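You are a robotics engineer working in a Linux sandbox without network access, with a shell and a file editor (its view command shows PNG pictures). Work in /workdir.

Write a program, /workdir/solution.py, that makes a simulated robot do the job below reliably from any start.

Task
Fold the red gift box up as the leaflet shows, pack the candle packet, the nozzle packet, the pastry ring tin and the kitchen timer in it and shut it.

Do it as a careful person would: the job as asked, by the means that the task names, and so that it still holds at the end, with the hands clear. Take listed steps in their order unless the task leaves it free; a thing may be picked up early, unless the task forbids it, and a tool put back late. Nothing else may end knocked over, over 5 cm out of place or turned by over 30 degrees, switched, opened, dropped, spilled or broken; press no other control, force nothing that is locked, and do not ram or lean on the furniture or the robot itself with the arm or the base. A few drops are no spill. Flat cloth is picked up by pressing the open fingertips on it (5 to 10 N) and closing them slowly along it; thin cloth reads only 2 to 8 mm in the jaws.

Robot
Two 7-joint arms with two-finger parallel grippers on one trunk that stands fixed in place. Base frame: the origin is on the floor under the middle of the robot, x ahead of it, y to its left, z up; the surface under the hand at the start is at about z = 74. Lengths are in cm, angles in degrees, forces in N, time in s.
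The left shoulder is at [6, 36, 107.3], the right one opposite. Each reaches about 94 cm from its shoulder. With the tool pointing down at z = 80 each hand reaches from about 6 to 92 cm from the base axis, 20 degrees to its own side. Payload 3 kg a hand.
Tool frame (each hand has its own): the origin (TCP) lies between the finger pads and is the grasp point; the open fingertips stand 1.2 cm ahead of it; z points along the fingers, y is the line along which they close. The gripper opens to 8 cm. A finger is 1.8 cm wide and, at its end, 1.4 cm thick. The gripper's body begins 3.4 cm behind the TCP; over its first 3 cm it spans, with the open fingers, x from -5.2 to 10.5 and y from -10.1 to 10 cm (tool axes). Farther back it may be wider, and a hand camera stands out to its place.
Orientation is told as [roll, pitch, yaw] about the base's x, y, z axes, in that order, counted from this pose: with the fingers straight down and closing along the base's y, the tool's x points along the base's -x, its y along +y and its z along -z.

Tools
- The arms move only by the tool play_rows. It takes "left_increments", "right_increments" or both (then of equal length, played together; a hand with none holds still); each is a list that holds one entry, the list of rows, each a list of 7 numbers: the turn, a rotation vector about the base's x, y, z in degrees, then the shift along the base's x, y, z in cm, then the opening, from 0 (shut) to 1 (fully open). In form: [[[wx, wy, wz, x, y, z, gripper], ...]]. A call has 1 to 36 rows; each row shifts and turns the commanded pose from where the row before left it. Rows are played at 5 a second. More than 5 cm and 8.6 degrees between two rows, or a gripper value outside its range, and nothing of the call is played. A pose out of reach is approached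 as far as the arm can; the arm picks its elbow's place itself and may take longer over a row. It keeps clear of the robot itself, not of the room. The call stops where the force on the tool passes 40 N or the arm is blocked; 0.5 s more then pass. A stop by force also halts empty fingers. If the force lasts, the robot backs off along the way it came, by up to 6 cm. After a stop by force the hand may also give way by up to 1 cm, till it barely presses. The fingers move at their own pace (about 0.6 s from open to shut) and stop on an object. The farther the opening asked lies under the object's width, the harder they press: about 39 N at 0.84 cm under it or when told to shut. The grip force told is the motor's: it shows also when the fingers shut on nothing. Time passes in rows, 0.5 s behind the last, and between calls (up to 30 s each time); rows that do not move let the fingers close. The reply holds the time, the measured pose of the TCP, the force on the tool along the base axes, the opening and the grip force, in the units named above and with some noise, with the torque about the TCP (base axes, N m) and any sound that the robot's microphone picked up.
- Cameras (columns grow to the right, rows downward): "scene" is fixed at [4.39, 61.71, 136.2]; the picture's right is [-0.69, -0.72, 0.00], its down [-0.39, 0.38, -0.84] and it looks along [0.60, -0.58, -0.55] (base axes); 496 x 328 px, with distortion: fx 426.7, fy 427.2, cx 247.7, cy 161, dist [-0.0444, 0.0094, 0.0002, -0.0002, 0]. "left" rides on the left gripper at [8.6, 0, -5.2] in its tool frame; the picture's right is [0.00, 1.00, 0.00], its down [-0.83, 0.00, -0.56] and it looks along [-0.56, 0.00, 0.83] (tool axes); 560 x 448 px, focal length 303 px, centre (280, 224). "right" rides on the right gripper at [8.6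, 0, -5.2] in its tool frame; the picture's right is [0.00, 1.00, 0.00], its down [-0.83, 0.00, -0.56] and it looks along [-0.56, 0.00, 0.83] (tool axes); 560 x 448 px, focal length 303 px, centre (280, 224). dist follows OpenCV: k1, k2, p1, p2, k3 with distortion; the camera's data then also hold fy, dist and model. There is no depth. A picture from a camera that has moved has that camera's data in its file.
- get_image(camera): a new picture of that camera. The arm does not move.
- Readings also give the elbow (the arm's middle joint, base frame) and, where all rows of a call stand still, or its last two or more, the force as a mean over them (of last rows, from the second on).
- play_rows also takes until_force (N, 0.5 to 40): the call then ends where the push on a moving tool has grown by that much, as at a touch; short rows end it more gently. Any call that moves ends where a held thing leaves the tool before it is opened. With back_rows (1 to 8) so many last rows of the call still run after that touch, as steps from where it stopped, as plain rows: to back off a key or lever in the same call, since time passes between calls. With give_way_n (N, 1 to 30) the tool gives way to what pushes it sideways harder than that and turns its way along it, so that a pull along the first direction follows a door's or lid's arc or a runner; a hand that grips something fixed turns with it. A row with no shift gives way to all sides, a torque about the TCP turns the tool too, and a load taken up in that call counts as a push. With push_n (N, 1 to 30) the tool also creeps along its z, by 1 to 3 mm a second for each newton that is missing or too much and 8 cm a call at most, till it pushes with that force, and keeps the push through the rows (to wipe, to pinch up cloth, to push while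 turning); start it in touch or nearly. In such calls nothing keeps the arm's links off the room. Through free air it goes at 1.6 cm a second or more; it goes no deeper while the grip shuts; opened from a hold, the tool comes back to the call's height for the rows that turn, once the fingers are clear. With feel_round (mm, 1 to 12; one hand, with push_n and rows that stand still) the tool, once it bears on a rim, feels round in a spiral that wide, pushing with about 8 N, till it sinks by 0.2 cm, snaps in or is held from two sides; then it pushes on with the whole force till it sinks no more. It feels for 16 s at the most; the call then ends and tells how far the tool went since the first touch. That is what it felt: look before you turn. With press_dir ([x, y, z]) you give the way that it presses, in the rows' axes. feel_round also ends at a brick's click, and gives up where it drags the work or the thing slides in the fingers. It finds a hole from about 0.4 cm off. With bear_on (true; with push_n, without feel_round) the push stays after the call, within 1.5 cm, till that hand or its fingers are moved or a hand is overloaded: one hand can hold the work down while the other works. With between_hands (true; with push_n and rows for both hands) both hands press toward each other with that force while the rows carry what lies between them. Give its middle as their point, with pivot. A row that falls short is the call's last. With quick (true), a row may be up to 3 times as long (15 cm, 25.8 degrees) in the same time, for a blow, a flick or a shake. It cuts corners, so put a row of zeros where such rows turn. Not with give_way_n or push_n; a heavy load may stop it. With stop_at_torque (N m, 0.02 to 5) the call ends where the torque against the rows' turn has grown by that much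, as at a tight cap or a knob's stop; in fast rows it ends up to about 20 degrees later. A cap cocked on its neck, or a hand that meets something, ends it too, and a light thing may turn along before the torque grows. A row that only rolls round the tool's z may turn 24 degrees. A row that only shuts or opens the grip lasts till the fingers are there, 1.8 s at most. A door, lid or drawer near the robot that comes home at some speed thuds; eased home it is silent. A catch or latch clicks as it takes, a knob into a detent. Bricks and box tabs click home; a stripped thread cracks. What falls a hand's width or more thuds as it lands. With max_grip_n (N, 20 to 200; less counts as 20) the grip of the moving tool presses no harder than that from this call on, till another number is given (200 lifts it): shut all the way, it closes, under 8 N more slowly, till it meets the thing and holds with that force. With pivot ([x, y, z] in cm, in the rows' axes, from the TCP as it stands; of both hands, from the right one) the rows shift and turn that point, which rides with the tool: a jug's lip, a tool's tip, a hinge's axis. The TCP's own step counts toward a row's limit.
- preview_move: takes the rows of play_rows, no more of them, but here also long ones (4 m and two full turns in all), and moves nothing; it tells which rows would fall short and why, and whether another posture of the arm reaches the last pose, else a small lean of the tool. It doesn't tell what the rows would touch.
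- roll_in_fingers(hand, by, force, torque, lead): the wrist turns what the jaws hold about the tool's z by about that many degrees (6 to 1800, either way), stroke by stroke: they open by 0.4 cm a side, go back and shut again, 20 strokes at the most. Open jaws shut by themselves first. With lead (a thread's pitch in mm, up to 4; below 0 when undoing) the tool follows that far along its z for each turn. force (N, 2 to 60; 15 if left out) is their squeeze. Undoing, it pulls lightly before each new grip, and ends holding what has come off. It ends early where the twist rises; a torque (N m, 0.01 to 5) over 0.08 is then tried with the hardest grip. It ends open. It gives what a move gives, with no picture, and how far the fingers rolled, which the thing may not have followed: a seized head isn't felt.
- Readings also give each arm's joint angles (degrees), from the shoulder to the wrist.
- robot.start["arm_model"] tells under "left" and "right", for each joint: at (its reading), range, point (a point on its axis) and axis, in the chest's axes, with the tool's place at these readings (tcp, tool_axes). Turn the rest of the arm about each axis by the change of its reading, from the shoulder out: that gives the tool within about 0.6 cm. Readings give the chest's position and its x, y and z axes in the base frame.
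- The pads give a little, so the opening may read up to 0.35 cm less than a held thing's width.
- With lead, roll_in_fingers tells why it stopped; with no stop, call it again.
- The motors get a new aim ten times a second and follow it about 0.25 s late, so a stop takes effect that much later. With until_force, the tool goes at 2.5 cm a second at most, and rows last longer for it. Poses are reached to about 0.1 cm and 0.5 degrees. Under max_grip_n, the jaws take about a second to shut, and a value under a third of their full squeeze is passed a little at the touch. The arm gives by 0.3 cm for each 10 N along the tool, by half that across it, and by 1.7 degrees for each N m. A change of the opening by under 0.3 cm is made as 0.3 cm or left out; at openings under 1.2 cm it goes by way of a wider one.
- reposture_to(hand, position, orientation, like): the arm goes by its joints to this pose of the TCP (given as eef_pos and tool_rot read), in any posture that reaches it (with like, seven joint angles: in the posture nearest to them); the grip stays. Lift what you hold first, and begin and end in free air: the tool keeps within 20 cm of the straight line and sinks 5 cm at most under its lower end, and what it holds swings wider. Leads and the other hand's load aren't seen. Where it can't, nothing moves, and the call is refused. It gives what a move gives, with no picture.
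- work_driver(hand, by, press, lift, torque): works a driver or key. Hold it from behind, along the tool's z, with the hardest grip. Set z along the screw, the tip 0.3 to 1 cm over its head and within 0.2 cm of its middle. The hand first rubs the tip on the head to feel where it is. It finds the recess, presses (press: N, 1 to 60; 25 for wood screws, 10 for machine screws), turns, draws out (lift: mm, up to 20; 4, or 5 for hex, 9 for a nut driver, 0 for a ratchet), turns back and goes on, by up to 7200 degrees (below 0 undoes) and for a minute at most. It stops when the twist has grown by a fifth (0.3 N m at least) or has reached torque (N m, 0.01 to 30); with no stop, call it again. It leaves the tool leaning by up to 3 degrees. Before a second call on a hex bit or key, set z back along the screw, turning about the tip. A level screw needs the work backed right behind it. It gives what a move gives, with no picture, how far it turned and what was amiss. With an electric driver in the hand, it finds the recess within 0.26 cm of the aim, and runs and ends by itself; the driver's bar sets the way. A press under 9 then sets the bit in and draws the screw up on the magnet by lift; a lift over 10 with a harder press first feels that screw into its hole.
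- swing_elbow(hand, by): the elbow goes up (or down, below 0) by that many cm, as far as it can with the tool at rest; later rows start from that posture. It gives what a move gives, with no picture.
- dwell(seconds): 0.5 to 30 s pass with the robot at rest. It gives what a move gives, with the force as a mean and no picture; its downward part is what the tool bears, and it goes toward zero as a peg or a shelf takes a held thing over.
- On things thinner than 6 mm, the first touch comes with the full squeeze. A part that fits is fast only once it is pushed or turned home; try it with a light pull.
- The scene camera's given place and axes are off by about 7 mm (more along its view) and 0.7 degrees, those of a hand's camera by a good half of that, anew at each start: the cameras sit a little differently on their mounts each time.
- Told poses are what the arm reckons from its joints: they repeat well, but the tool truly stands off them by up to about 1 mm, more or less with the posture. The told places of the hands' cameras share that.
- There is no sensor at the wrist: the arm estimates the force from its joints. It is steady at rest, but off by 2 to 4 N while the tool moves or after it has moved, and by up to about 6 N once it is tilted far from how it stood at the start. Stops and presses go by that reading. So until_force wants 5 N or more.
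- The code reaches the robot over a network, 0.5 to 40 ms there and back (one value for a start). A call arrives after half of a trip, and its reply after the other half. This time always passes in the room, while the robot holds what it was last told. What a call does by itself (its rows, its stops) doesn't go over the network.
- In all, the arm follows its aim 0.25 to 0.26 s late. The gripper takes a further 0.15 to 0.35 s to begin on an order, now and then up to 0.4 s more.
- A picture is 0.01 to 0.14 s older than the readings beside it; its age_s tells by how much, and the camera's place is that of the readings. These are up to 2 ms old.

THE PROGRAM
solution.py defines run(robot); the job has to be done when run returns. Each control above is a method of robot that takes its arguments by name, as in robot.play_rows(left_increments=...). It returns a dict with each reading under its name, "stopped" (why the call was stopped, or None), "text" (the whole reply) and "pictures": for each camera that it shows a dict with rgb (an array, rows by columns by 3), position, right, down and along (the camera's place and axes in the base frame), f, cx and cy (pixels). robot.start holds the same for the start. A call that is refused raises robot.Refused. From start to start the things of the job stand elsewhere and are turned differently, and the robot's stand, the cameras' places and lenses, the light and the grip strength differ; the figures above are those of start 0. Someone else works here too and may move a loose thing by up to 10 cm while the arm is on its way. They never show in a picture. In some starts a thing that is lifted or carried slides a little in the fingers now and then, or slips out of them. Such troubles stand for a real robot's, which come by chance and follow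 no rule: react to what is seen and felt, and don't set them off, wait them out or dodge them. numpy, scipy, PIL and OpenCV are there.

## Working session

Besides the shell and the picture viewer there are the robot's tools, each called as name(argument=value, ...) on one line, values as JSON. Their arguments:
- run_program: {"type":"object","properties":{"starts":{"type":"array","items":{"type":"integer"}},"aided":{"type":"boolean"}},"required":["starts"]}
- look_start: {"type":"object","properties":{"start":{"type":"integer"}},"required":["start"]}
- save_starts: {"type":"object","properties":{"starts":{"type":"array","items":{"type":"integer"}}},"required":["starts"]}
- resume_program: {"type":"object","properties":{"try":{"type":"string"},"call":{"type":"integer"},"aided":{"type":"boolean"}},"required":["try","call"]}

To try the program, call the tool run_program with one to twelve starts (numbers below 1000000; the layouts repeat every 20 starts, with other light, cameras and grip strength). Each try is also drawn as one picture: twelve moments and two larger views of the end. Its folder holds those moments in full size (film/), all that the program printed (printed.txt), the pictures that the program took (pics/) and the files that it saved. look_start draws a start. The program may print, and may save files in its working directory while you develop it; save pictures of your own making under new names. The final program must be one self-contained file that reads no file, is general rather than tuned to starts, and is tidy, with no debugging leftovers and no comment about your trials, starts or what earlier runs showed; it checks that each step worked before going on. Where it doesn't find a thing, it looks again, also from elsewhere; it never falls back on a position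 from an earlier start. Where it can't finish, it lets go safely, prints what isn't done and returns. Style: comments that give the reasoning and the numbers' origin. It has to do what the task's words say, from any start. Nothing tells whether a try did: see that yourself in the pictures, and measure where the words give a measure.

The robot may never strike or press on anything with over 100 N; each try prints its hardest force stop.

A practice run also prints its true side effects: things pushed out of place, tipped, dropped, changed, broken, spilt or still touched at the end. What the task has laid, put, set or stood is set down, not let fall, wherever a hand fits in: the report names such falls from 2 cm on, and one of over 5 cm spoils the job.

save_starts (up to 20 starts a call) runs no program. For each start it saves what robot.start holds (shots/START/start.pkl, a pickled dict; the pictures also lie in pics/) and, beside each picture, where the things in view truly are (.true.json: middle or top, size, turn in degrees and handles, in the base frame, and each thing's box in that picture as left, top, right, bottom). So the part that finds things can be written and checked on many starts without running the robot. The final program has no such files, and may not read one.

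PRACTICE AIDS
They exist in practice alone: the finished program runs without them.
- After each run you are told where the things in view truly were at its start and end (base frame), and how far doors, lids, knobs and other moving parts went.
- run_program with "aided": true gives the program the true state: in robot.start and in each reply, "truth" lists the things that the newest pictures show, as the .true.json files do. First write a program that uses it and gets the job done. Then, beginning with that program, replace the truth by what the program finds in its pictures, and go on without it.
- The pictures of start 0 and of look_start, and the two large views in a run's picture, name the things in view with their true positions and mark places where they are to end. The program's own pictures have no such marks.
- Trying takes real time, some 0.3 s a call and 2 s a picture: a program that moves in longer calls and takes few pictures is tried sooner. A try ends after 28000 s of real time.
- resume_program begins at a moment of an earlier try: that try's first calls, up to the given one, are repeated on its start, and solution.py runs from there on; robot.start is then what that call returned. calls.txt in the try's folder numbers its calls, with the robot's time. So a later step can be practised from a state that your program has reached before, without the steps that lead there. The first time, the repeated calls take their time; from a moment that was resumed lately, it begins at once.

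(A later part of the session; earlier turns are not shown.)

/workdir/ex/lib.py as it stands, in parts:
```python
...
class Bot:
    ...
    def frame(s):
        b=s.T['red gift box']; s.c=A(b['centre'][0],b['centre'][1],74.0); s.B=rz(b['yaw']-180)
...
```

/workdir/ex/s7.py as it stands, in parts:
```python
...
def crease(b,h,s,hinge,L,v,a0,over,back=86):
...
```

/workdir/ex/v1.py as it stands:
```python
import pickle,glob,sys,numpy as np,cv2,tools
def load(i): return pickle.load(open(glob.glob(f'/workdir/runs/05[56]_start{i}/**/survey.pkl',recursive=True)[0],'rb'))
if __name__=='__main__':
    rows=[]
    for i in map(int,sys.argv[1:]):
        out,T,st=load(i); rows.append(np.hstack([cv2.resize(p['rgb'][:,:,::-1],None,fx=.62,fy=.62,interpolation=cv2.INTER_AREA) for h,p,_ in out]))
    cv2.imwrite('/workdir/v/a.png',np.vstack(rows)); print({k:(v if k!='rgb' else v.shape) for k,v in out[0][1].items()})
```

View /workdir/v/a.png

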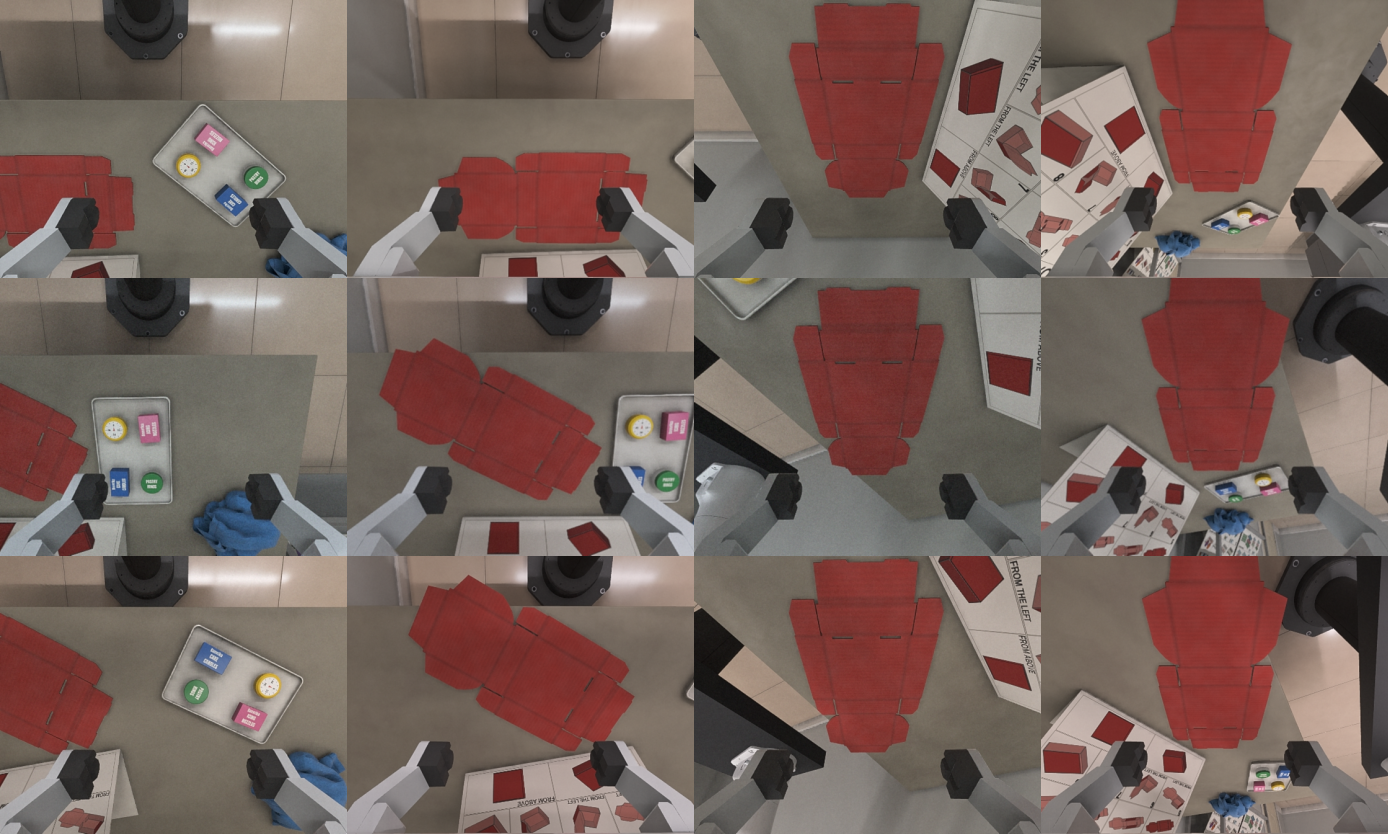

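```bash
cd /workdir && mkdir -p src && cat > src/a_head.py <<'E'
"""Fold the red gift box as its leaflet shows, pack the four goods and shut it.

Lengths are in cm, angles in degrees, forces in N.  Most motions are written in the box's own
frame: the origin is on the table under the middle of the base panel, v points to the front
wall, u runs across the box and z is up.  The lid lies toward -v.
"""
import cv2
import numpy as np
from scipy.spatial.transform import Rotation, Slerp

TABLE = 74.0                                # height of the table top, from the task
HANDS = ('left', 'right')
OTHER = {'left': 'right', 'right': 'left'}
SIGN = {'left': 1, 'right': -1}             # the side of the box (in v) that a hand works from
U, V, UP = np.eye(3)
DOWN = np.diag([-1.0, 1.0, -1.0])           # the tool's axes at roll = pitch = yaw = 0


class Trouble(Exception):
    """A step cannot be finished."""


def vec(*values):
    return np.array(values, float)


def unit(v):
    return v / np.linalg.norm(v)


def cos(degrees):
    return np.cos(np.radians(degrees))


def sin(degrees):
    return np.sin(np.radians(degrees))


def turn(axis, degrees):
    """Rotation matrix about a unit axis."""
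    return cv2.Rodrigues(np.radians(degrees) * np.asarray(axis, float))[0]


def heading(v):
    return np.degrees(np.arctan2(v[1], v[0]))


def wrap(degrees, period=360):
    return (degrees + period / 2) % period - period / 2
E
cat > src/b_box.py <<'E'


# ---------------------------------------------------------------------------------------------
# The box: rigid card panels on hinges.  Sizes were measured on pictures of the flat blank.
# ---------------------------------------------------------------------------------------------
CARD = 0.3                                  # thickness; hinges lie in the middle of the card
SIDE_U, WALL_V, WALL = 7.65, 8.15, 4.92     # hinges of the sides and walls; their height
EAR_V = 7.82                                # hinges of the ears
TOP_V, INNER_V, FRONT_END = 13.07, 13.74, 18.4
LID, WING_U, WING, FLAP = 15.28, 7.18, 4.02, 3.84
LID_V = -WALL_V - WALL
FLAP_V = LID_V - LID
DOUBLE_V = 7.81                             # middle of the finished double front wall


def _panels():
    """name -> (parent, point on the hinge, direction away from it, outline), all as they lie flat."""
    def both(half):
        return half + [(-u, v) for u, v in reversed(half)]

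    panels = {
        'base': (None, None, None, both([(SIDE_U, -WALL_V), (SIDE_U, WALL_V)])),
        'front': ('base', WALL_V * V, V, both([(SIDE_U, WALL_V), (SIDE_U, TOP_V)])),
        'top': ('front', TOP_V * V, V, both([(7.33, TOP_V), (7.33, INNER_V)])),
        'inner': ('top', INNER_V * V, V, both([(7.33, INNER_V), (7.0, FRONT_END), (5.9, FRONT_END),
                                               (5.7, 18.69), (2.76, 18.69), (2.56, FRONT_END)])),
        'back': ('base', -WALL_V * V, -V, both([(SIDE_U, -WALL_V), (SIDE_U, LID_V)])),
        'lid': ('back', LID_V * V, -V, both([(WING_U, LID_V), (WING_U, FLAP_V)])),
        'flap': ('lid', FLAP_V * V, -V, both([(6.65, FLAP_V), (5.5, FLAP_V - FLAP)]))}
    for name, s in (('near', -1), ('far', 1)):
        def mirrored(points):
            return [(s * u, v) for u, v in points]

        edge, wing = SIDE_U + WALL, WING_U + WING
        panels[name + ' side'] = ('base', s * SIDE_U * U, s * U, mirrored(
            [(SIDE_U, -EAR_V), (edge, -EAR_V), (edge, EAR_V), (SIDE_U, EAR_V)]))
        for end, f, reach in (('front', 1, 13.78), ('back', -1, 13.44)):
            panels[f'{name} {end} ear'] = (name + ' side', f * EAR_V * V, f * V, mirrored(
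                [(7.95, f * EAR_V), (12.38, f * EAR_V), (12.38, f * (reach - 1.0)),
                 (11.4, f * reach), (7.95, f * reach)]))
        panels[name + ' wing'] = ('lid', s * WING_U * U, s * U, mirrored(
            [(WING_U, -13.7), (8.4, -14.0), (9.5, -15.3), (wing, -18.15), (wing, -25.95), (WING_U, -27.47)]))
    return {name: (*p[:3], np.array([(u, v, 0.0) for u, v in p[3]])) for name, p in panels.items()}


PANELS = _panels()
POSE = ('x', 'y', 'yaw')


def flat_box(x, y, yaw):
    """A box is a dict of its place on the table and the angle of each crease."""
    return dict({name: 0.0 for name in PANELS if name != 'base'}, x=x, y=y, yaw=yaw)


def box_frame(box):
    return turn(UP, box['yaw']), vec(box['x'], box['y'], TABLE)


def panel_frames(box):
    """name -> (rotation, shift) that takes a panel from its flat outline to the robot's base frame."""
    R, t = box_frame(box)
    frames = {'base': (R, t + UP * CARD / 2)}
    for name, (parent, hinge, out, _) in PANELS.items():
        if parent:
            R, t = frames[parent]
            fold = turn((out[1], -out[0], 0), box[name])
            frames[name] = (R @ fold, t + R @ (hinge - fold @ hinge))
    return frames
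E
cat > src/e_vision.py <<'E'


# ---------------------------------------------------------------------------------------------
# Vision
# ---------------------------------------------------------------------------------------------
class View:
    """A picture with its camera.  `mount` corrects the camera's told place (cm) and axes (degrees)."""

    def __init__(self, picture, mount, robot_balls=()):
        self.rgb = cv2.GaussianBlur(picture['rgb'].astype(np.float32), (0, 0), 0.7)
        self.told = np.array([picture[k] for k in ('right', 'down', 'along')], float).T
        self.told_place = np.array(picture['position'], float)
        self.focus, self.centre = picture['f'], vec(picture['cx'], picture['cy'])
        self.correct(mount)
        red, green, blue = self.rgb.transpose(2, 0, 1)
        # The card's red is over twice its green and blue; the pink packet, the floor and the
        # table stay well under 1.8 times.
        self.red = red > 1.8 * np.maximum(green, blue) + 4
        self.redness = red - green
        hidden = np.zeros(self.red.shape, np.uint8)
        for ball in robot_balls:
            depth = (ball[:3] - self.place) @ self.axes[:, 2]
            if depth > ball[3] + 1:
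                at = self.project(ball[:3])
                size = self.focus * ball[3] * np.linalg.norm(ball[:3] - self.place) / depth ** 2
                if np.abs(at).max() < 2000:
                    cv2.circle(hidden, (int(at[0]), int(at[1])), int(size), 1, -1)
        self.hidden = hidden.astype(bool) & ~self.red
        self.evidence = np.where(self.red, 1.0, np.where(self.hidden, 0.0, -1.0)).astype(np.float32)

    def correct(self, mount):
        self.place = self.told_place + self.told @ mount[:3]
        self.axes = self.told @ cv2.Rodrigues(np.radians(mount[3:]))[0]

    def project(self, points):
        d = (points - self.place) @ self.axes
        return self.centre + self.focus * d[..., :2] / np.maximum(d[..., 2:], 0.5)

    def on_plane(self, pixels, z):
        """Where the rays through the pixels meet a level plane."""
        xy = (np.asarray(pixels, float) - self.centre) / self.focus
        rays = xy @ self.axes[:, :2].T + self.axes[:, 2]
        return self.place + rays * (z - self.place[2]) / np.minimum(rays[..., 2:], -0.05)

    def sample(self, image, pixels):
        """Interpolated values at an (n, m, 2) array of pixels; NaN outside the picture."""
        x, y = pixels.astype(np.float32).transpose(2, 0, 1)
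        return cv2.remap(image, x, y, cv2.INTER_LINEAR, borderValue=(np.nan,) * 3)

    def face(self, frame, points):
        """Points of a panel, on the face that is turned to the camera."""
        R, t = frame
        return (points + UP * np.sign((self.place - t) @ R[:, 2]) * CARD / 2) @ R.T + t

    def silhouette(self, frames):
        mask = np.zeros(self.red.shape, np.uint8)
        for name, panel in PANELS.items():
            corners = self.project(self.face(frames[name], panel[3]))
            cv2.fillPoly(mask, [np.round(corners * 8).astype(np.int32)], 1, shift=3)
        return mask


def _rim(outline, step=0.5):
    """Points along a panel's outline, clear of its corners, and their tangents."""
    points, tangents = [], []
    for a, b in zip(outline, np.roll(outline, -1, 0)):
        n = int(np.linalg.norm(b - a) / step) - 1
        points += [a + (b - a) * (k + 1) / (n + 1) for k in range(n)]
        tangents += [unit(b - a)] * max(n, 0)
    return np.reshape(points, (-1, 3)), np.reshape(tangents, (-1, 3))


RIMS = {name: _rim(panel[3]) for name, panel in PANELS.items()}


def overlap(views, box):
    """Red pixels that the box would cover, less the other pixels that it would cover."""
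    frames = panel_frames(box)
    return sum(float(view.evidence[view.silhouette(frames) > 0].sum()) for view in views)


def rough_fit(views, box, free):
    """Climb to the best overlap, in steps that halve from 4 cm, 12 degrees of yaw, 24 of a crease."""
    best = overlap(views, box)
    for scale in (1, 0.5, 0.25, 0.12):
        improved = True
        while improved:
            improved = False
            for key in free:
                for step in np.array((1, -1)) * scale * {'x': 4, 'y': 4, 'yaw': 12}.get(key, 24):
                    trial = dict(box, **{key: box[key] + step})
                    # A crease has to earn its move, so that one that is out of sight stays put.
                    score = overlap(views, trial) if key in POSE or -8 < trial[key] < 130 else -np.inf
                    if score > best + (1 if key in POSE else 25):
                        box, best, improved = trial, score, True
    return box


def rim_pixels(view, frames, along=0.0):
    return view.project(np.vstack([view.face(frames[name], points + along * tangents)
                                   for name, (points, tangents) in RIMS.items()]))


def match_edges(view, box, reach):
    """For the rim points on the box's silhouette: the nearby edge of the red area in the picture.

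    Returns their indices, their outward normals, the edges' pixels, and how many were in sight.
    """
    frames = panel_frames(box)
    at = rim_pixels(view, frames)
    normal = (rim_pixels(view, frames, 0.1) - at)[:, ::-1] * (1, -1)
    normal /= np.linalg.norm(normal, axis=1, keepdims=True) + 1e-9
    mask = view.silhouette(frames).astype(np.float32)

    def across(image, offsets):
        return view.sample(image, at[:, None] + normal[:, None] * np.asarray(offsets, float)[:, None])

    sides = across(mask, (-2.5, 2.5))
    normal *= np.where(sides[:, :1] < sides[:, 1:], -1, 1)
    on_rim = (across(mask, (-5, -2.5)).min(1) > 0.9) & (across(mask, (2.5, 5, 8)).max(1) < 0.1)
    on_rim &= across(view.hidden.astype(np.float32), (0, 3)).max(1) < 0.1
    offsets = np.arange(-reach, reach + 0.1, 0.5)
    fall = np.nan_to_num(across(view.redness, offsets - 1) - across(view.redness, offsets + 1))
    is_edge = (across(view.evidence, offsets - 2.5) > 0) & (across(view.evidence, offsets + 2.5) < 0)
    peak = np.where(is_edge, fall, 0).argmax(1)
    near_peak = np.clip(fall, 0, None) ** 2 * (np.abs(offsets - offsets[peak, None]) <= 1.5)
    shift = near_peak @ offsets / (near_peak.sum(1) + 1e-9)
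    found = np.flatnonzero(on_rim & is_edge.any(1) & (fall[np.arange(len(at)), peak] > 8))
    return found, normal[found], (at + normal * shift[:, None])[found], int(on_rim.sum())


def fine_fit(views, start, spread, build):
    """Least squares on the silhouette's edges.

    `build` turns the unknowns into a box, `spread` says how far each may be from `start`.
    Returns the unknowns and the share of the rim in sight that lies within 2 pixels of an edge.
    """
    x = np.array(start, float)
    for reach in (9, 7, 5, 4, 3, 3):
        box = build(x)
        matches = [match_edges(view, box, reach) for view in views]

        def misses(unknowns):
            frames = panel_frames(build(unknowns))
            return np.concatenate([((rim_pixels(view, frames)[i] - edge) * normal).sum(1)
                                   for view, (i, normal, edge, _) in zip(views, matches)])

        miss = misses(x)
        J = np.array([(misses(x + 0.02 * e) - miss) / 0.02 for e in np.eye(len(x))]).T
        # Neighbouring points err together, so each counts as if it were 3 pixels uncertain.
        weight = 1 / (1 + (miss / (0.3 * reach)) ** 2) / 9
        prior = 1 / np.square(spread)
        x -= np.linalg.solve(J.T * weight @ J + np.diag(prior), J.T * weight @ miss + prior * (x - start))
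    return x, np.sum(np.abs(misses(x)) < 2) / max(60, sum(m[3] for m in matches))


def fit_box(views, box, creases=()):
    """The box's place and the named creases as the views show them, and the fit's quality."""
    free = POSE + tuple(creases)
    box = rough_fit(views, box, free)
    x, quality = fine_fit(views, [box[key] for key in free], [3, 3, 8] + [15] * len(creases),
                          lambda x: dict(box, **dict(zip(free, x))))
    return dict(box, **dict(zip(free, x))), quality


def find_blank(views):
    """The flat blank, from the largest red patch on the table; None if there is none."""
    patches = []
    for view in views:
        count, labels, stats, _ = cv2.connectedComponentsWithStats(view.red.astype(np.uint8))
        if count > 1:
            pixels = np.argwhere(labels == 1 + stats[1:, cv2.CC_STAT_AREA].argmax())[:, ::-1]
            patches.append(view.on_plane(pixels[::7], TABLE + CARD)[:, :2])
    points = max(patches, key=len, default=())
    if len(points) < 500:
        return None
    long_way = np.linalg.eigh(np.cov(points.T))[1][:, 1]
    # The middle of the blank's area lies 6.5 cm from the base's middle, toward the lid.
    guesses = [flat_box(*(points.mean(0) + 6.5 * d), wrap(heading(d) - 90)) for d in (long_way, -long_way)]
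    return max((rough_fit(views, guess, POSE) for guess in guesses), key=lambda box: overlap(views, box))


def calibrate(views, box):
    """Fit the blank and both cameras' mounts together; `views` maps a hand to its views.

    The blank is flat, of known shape and seen with the wrists turned differently, which fixes all
    six errors of a mount.  The task puts them near 0.4 cm and 0.4 degrees.
    """
    def build(x):
        for hand, mount in zip(HANDS, (x[3:9], x[9:])):
            for view in views[hand]:
                view.correct(mount)
        return flat_box(*x[:3])

    x, quality = fine_fit(views['left'] + views['right'], [box[key] for key in POSE] + [0] * 12,
                          [3, 3, 8] + [0.4] * 12, build)
    return build(x), {'left': x[3:9], 'right': x[9:]}, quality
E
cat > ex/v2.py <<'E'
import sys,time; sys.path.insert(0,'/workdir/ex')
from v1 import load
exec(''.join(open('/workdir/src/%s.py'%f).read() for f in ('a_head','b_box','e_vision')))
np.set_printoptions(precision=2,suppress=True,linewidth=200)
def fingers(p,R,w=8): return np.array([[*(p+R@vec(0,s*(w/2+y),z)),r] for s in(1,-1) for y,z,r in((.6,.4,1.4),(.9,-1,1.6),(1.3,-2.4,1.9))])
def cal(i):
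    out,T,st=load(i); views={h:[View(p,np.zeros(6),fingers(*m)) for g,p,m in out if g==h] for h in HANDS}
    b=find_blank([views['left'][0],views['right'][0]]); b2,m,q=calibrate(views,b); return b,b2,m,q,views,T
if __name__=='__main__':
  acc=[]
  for i in range(10):
    t0=time.time(); b,b2,m,q,views,T=cal(i); t=T['red gift box']; tr=vec(*t['centre'][:2],wrap(t['yaw']-180))
    print(i,vec(*[b[k] for k in POSE])-tr,vec(*[b2[k] for k in POSE])-tr,m['left'],m['right'],round(q,2),round(time.time()-t0,1))
    R,c=box_frame(b2); uu,vv=np.meshgrid(np.arange(-14,14,.04),np.arange(-34,20,.04),indexing='ij'); P=np.dstack([uu,vv,uu*0+.3])@R.T+c
    for v in (views['left'][1],views['right'][1]):
        im=v.sample(v.rgb,v.project(P)); im[np.linalg.norm(P-v.place,axis=2)>42]=np.nan; acc.append(im.astype(np.float16))
  im=np.nan_to_num(np.array([np.nanmean(np.array([a[k] for a in acc],np.float32),0) for k in range(acc[0].shape[0])])); im=np.clip(im*1.4,0,255).astype(np.uint8)[:,:,::-1].copy()
  for n,p in PANELS.items():
    o=p[3]; 
    if o[:,0].max()>0: cv2.polylines(im,[np.round(np.c_[(o[:,1]+34)/.04,(np.maximum(o[:,0],0)+14)/.04]*8).astype(np.int32)],True,(0,255,0),1,shift=3)
  cv2.imwrite('/workdir/v/a.png',im)
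E
python ex/v2.py 2>&1 | grep -v Warn
```

```text
  im=np.nan_to_num(np.array([np.nanmean(np.array([a[k] for a in acc],np.float32),0) for k in range(acc[0].shape[0])])); im=np.clip(im*1.4,0,255).astype(np.uint8)[:,:,::-1].copy()
0 [-0.36 -0.32 -1.25] [-0.14  0.03 -0.19] [-0.03  0.3   0.43  0.35  0.11 -0.03] [-0.42  0.2  -0.61 -0.39 -0.05 -0.05] 0.98 0.2
1 [ 0.07 -0.15 -0.  ] [-0.06  0.1  -0.72] [ 0.32  0.24 -0.28  0.17 -0.06  0.12] [-0.02 -0.4  -0.24 -0.13  0.59  0.31] 0.98 0.2
2 [ 0.41  0.22 -1.02] [ 0.01 -0.1  -0.05] [-0.19 -0.29  0.46  0.32 -0.1   0.29] [-0.49 -0.18 -0.41 -0.07 -0.2   0.01] 0.98 0.2
3 [-0.66 -0.    0.49] [-0.06  0.03 -0.02] [-0.11  0.16 -0.39  0.08 -0.1   0.16] [-0.05  0.22  0.04 -0.44  0.07  0.16] 0.99 0.2
4 [ 0.22 -0.13 -1.1 ] [ 0.04 -0.06 -0.05] [-0.1   0.07  0.15  0.33 -0.38 -0.05] [-0.14 -0.18 -0.27 -0.37  0.09  0.  ] 0.98 0.2
5 [-0.22 -0.34  0.51] [-0.07  0.05  0.04] [ 0.29  0.    0.5   0.03 -0.02  0.1 ] [ 0.03  0.11  0.1  -0.12  0.21  0.11] 0.99 0.2
6 [ 0.36 -0.01 -0.58] [ 0.04 -0.13 -0.22] [ 0.16 -0.15 -0.1   0.27 -0.2  -0.22] [-0.01 -0.27 -0.55 -0.05 -0.02 -0.51] 0.98 0.2
7 [-0.53 -0.27 -0.81] [-0.14 -0.04  0.04] [0.1  0.42 0.3  0.14 0.07 0.3 ] [-0.11  0.48 -0.4  -0.43  0.2   0.21] 0.98 0.2
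8 [0.18 0.16 0.38] [-0.02  0.11  0.38] [-0.21 -0.43 -0.53  0.23 -0.19  0.38] [-0.21  0.22 -0.36 -0.02  0.13  0.31] 0.98 0.2
9 [-0.35 -0.13  0.7 ] [0.05 0.02 0.09] [-0.06  0.3   0.49 -0.06  0.13 -0.01] [-0.23  0.07 -0.08 -0.18  0.06  0.2 ] 0.99 0.2
```

View /workdir/v/a.png

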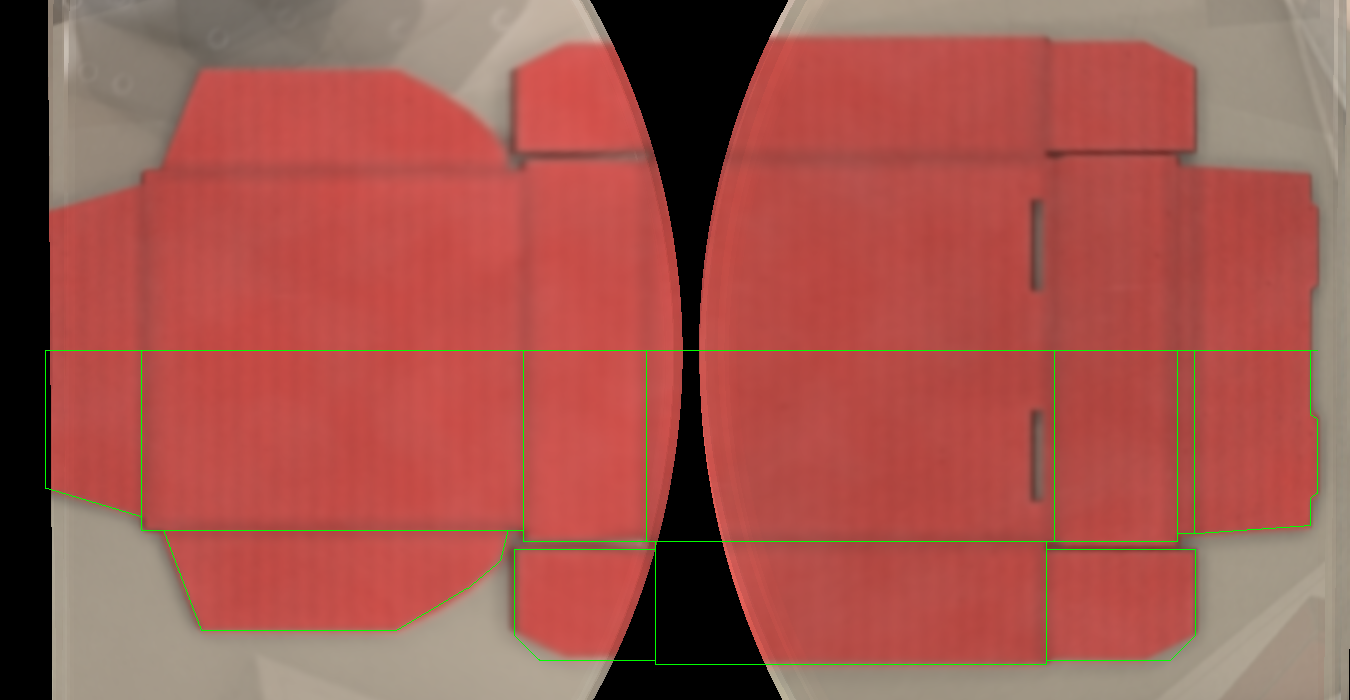

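```bash
cd /workdir && python - <<'E'
s=open('src/b_box.py').read()
s=s.replace("""[(7.95, f * EAR_V), (12.38, f * EAR_V), (12.38, f * (reach - 1.0)),
                 (11.4, f * reach), (7.95, f * reach)]""","""[(7.95, f * EAR_V), (12.32, f * EAR_V), (12.32, f * (reach - 1.95)),
                 (11.3, f * reach), (7.95, f * reach)]""")
s=s.replace("""[(WING_U, -13.7), (8.4, -14.0), (9.5, -15.3), (wing, -18.15), (wing, -25.95), (WING_U, -27.47)]""","""[(WING_U, -13.6), (8.2, -13.9), (9.2, -14.8), (10.2, -16.15), (wing, -18.1),
             (wing, -25.95), (WING_U, -27.47)]""")
open('src/b_box.py','w').write(s)
E
cat > ex/v3.py <<'E'
exec(open('/workdir/ex/v2.py').read().split("if __name__")[0])
rows=[]
for i in (0,2,4,8,9,6):
    b,b2,m,q,views,T=cal(i); xx,yy=np.meshgrid(np.arange(100,15,-.5),np.arange(55,-70,-.5),indexing='ij'); P=np.dstack([xx,yy,xx*0+74]); ims=[]
    for v in (views['left'][0],views['right'][0],views['left'][1],views['right'][1]):
        px=v.project(P); im=np.nan_to_num(v.sample(v.rgb,px)); red=v.sample(v.red.astype(np.float32),px)>.5
        ring=(cv2.dilate(red.astype(np.uint8),np.ones((13,13)))>0)&~(cv2.dilate(red.astype(np.uint8),np.ones((5,5)))>0)&(im[...,1]>0)
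        L=np.log(cv2.GaussianBlur(im,(0,0),1)+1); f=np.dstack([L[...,1],L[...,0]-L[...,1],L[...,2]-L[...,1]]); f-=np.median(f[ring],0)
        ims.append(np.clip(128+f*[130,900,900],0,255)[:,:,[2,0,1]])
    rows.append(np.hstack(ims))
cv2.imwrite('/workdir/v/a.png',np.vstack(rows).astype(np.uint8))
E
python ex/v3.py
```

```text
(no output)
```

View /workdir/v/a.png

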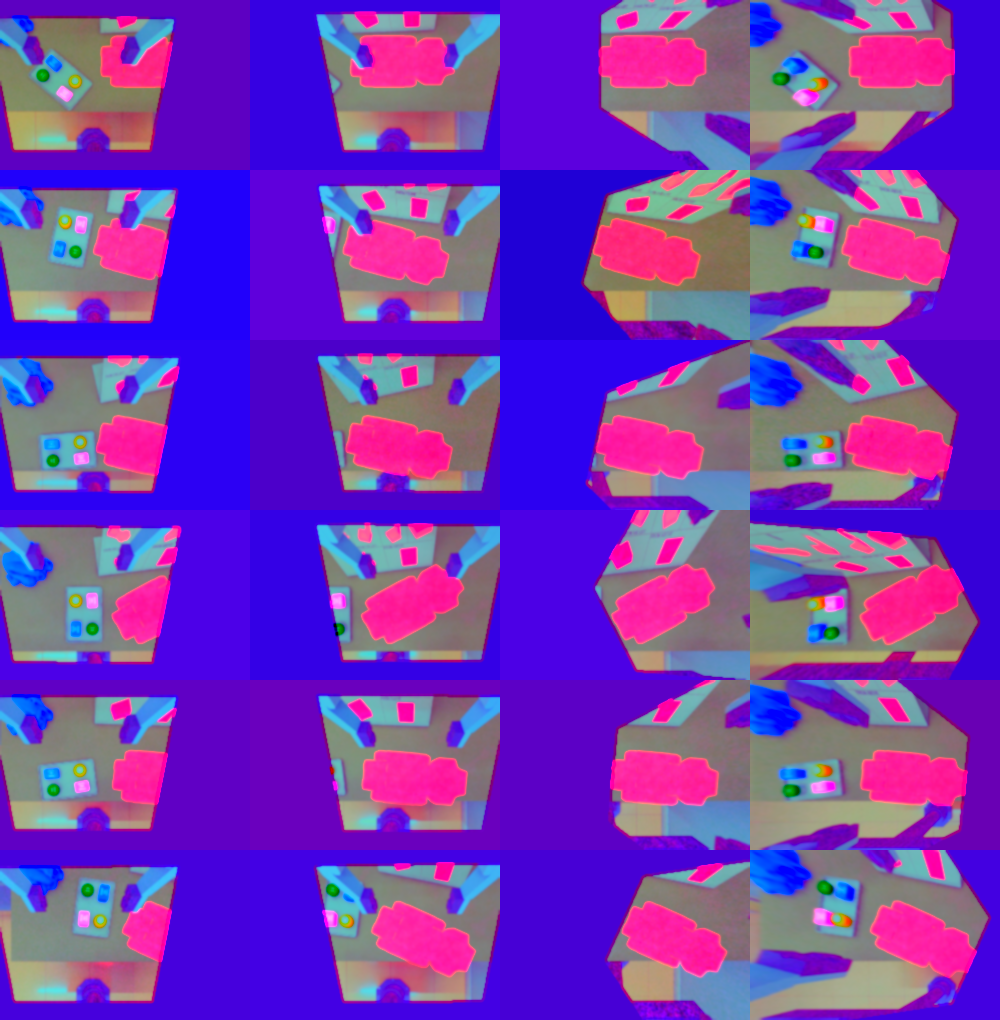

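```bash
cd /workdir; ls . src ex; cat src/a_head.py src/b_box.py
```

```text
.:
ex
fake.py
lay.py
mk.sh
mont.py
pics
runs
scan.py
shots
solution.py
src
start0
t.py
tools.py
v

ex:
arms.py
click.py
e1.py
e2.py
e3.py
e4.py
e5.py
e6.py
e7.py
e8.py
e9.py
f1.py
f2.py
f3.py
kin.py
lib.py
plan.py
r1.py
r2.py
r3.py
r4.py
r5.py
s1.py
s2.py
s3.py
s4.py
s5.py
s6.py
s7.py
s8.py
t1.py
t2.py
t3.py
t4.py
t5.py
t6.py
t7.py
t8.py
t9.py
v1.py
v2.py
v3.py

src:
a_head.py
b_box.py
e_vision.py
"""Fold the red gift box as its leaflet shows, pack the four goods and shut it.

Lengths are in cm, angles in degrees, forces in N.  Most motions are written in the box's own
frame: the origin is on the table under the middle of the base panel, v points to the front
wall, u runs across the box and z is up.  The lid lies toward -v.
"""
import cv2
import numpy as np
from scipy.spatial.transform import Rotation, Slerp

TABLE = 74.0                                # height of the table top, from the task
HANDS = ('left', 'right')
OTHER = {'left': 'right', 'right': 'left'}
SIGN = {'left': 1, 'right': -1}             # the side of the box (in v) that a hand works from
U, V, UP = np.eye(3)
DOWN = np.diag([-1.0, 1.0, -1.0])           # the tool's axes at roll = pitch = yaw = 0


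class Trouble(Exception):
    """A step cannot be finished."""


def vec(*values):
    return np.array(values, float)


def unit(v):
    return v / np.linalg.norm(v)


def cos(degrees):
    return np.cos(np.radians(degrees))


def sin(degrees):
    return np.sin(np.radians(degrees))


def turn(axis, degrees):
    """Rotation matrix about a unit axis."""
    return cv2.Rodrigues(np.radians(degrees) * np.asarray(axis, float))[0]


def heading(v):
    return np.degrees(np.arctan2(v[1], v[0]))


def wrap(degrees, period=360):
    return (degrees + period / 2) % period - period / 2


# ---------------------------------------------------------------------------------------------
# The box: rigid card panels on hinges.  Sizes were measured on pictures of the flat blank.
# ---------------------------------------------------------------------------------------------
CARD = 0.3                                  # thickness; hinges lie in the middle of the card
SIDE_U, WALL_V, WALL = 7.65, 8.15, 4.92     # hinges of the sides and walls; their height
EAR_V = 7.82                                # hinges of the ears
TOP_V, INNER_V, FRONT_END = 13.07, 13.74, 18.4
LID, WING_U, WING, FLAP = 15.28, 7.18, 4.02, 3.84
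LID_V = -WALL_V - WALL
FLAP_V = LID_V - LID
DOUBLE_V = 7.81                             # middle of the finished double front wall


def _panels():
    """name -> (parent, point on the hinge, direction away from it, outline), all as they lie flat."""
    def both(half):
        return half + [(-u, v) for u, v in reversed(half)]

    panels = {
        'base': (None, None, None, both([(SIDE_U, -WALL_V), (SIDE_U, WALL_V)])),
        'front': ('base', WALL_V * V, V, both([(SIDE_U, WALL_V), (SIDE_U, TOP_V)])),
        'top': ('front', TOP_V * V, V, both([(7.33, TOP_V), (7.33, INNER_V)])),
        'inner': ('top', INNER_V * V, V, both([(7.33, INNER_V), (7.0, FRONT_END), (5.9, FRONT_END),
                                               (5.7, 18.69), (2.76, 18.69), (2.56, FRONT_END)])),
        'back': ('base', -WALL_V * V, -V, both([(SIDE_U, -WALL_V), (SIDE_U, LID_V)])),
        'lid': ('back', LID_V * V, -V, both([(WING_U, LID_V), (WING_U, FLAP_V)])),
        'flap': ('lid', FLAP_V * V, -V, both([(6.65, FLAP_V), (5.5, FLAP_V - FLAP)]))}
    for name, s in (('near', -1), ('far', 1)):
        def mirrored(points):
            return [(s * u, v) for u, v in points]

        edge, wing = SIDE_U + WALL, WING_U + WING
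        panels[name + ' side'] = ('base', s * SIDE_U * U, s * U, mirrored(
            [(SIDE_U, -EAR_V), (edge, -EAR_V), (edge, EAR_V), (SIDE_U, EAR_V)]))
        for end, f, reach in (('front', 1, 13.78), ('back', -1, 13.44)):
            panels[f'{name} {end} ear'] = (name + ' side', f * EAR_V * V, f * V, mirrored(
                [(7.95, f * EAR_V), (12.32, f * EAR_V), (12.32, f * (reach - 1.95)),
                 (11.3, f * reach), (7.95, f * reach)]))
        panels[name + ' wing'] = ('lid', s * WING_U * U, s * U, mirrored(
            [(WING_U, -13.6), (8.2, -13.9), (9.2, -14.8), (10.2, -16.15), (wing, -18.1),
             (wing, -25.95), (WING_U, -27.47)]))
    return {name: (*p[:3], np.array([(u, v, 0.0) for u, v in p[3]])) for name, p in panels.items()}


PANELS = _panels()
POSE = ('x', 'y', 'yaw')


def flat_box(x, y, yaw):
    """A box is a dict of its place on the table and the angle of each crease."""
    return dict({name: 0.0 for name in PANELS if name != 'base'}, x=x, y=y, yaw=yaw)


def box_frame(box):
    return turn(UP, box['yaw']), vec(box['x'], box['y'], TABLE)


def panel_frames(box):
    """name -> (rotation, shift) that takes a panel from its flat outline to the robot's base frame."""
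    R, t = box_frame(box)
    frames = {'base': (R, t + UP * CARD / 2)}
    for name, (parent, hinge, out, _) in PANELS.items():
        if parent:
            R, t = frames[parent]
            fold = turn((out[1], -out[0], 0), box[name])
            frames[name] = (R @ fold, t + R @ (hinge - fold @ hinge))
    return frames
```

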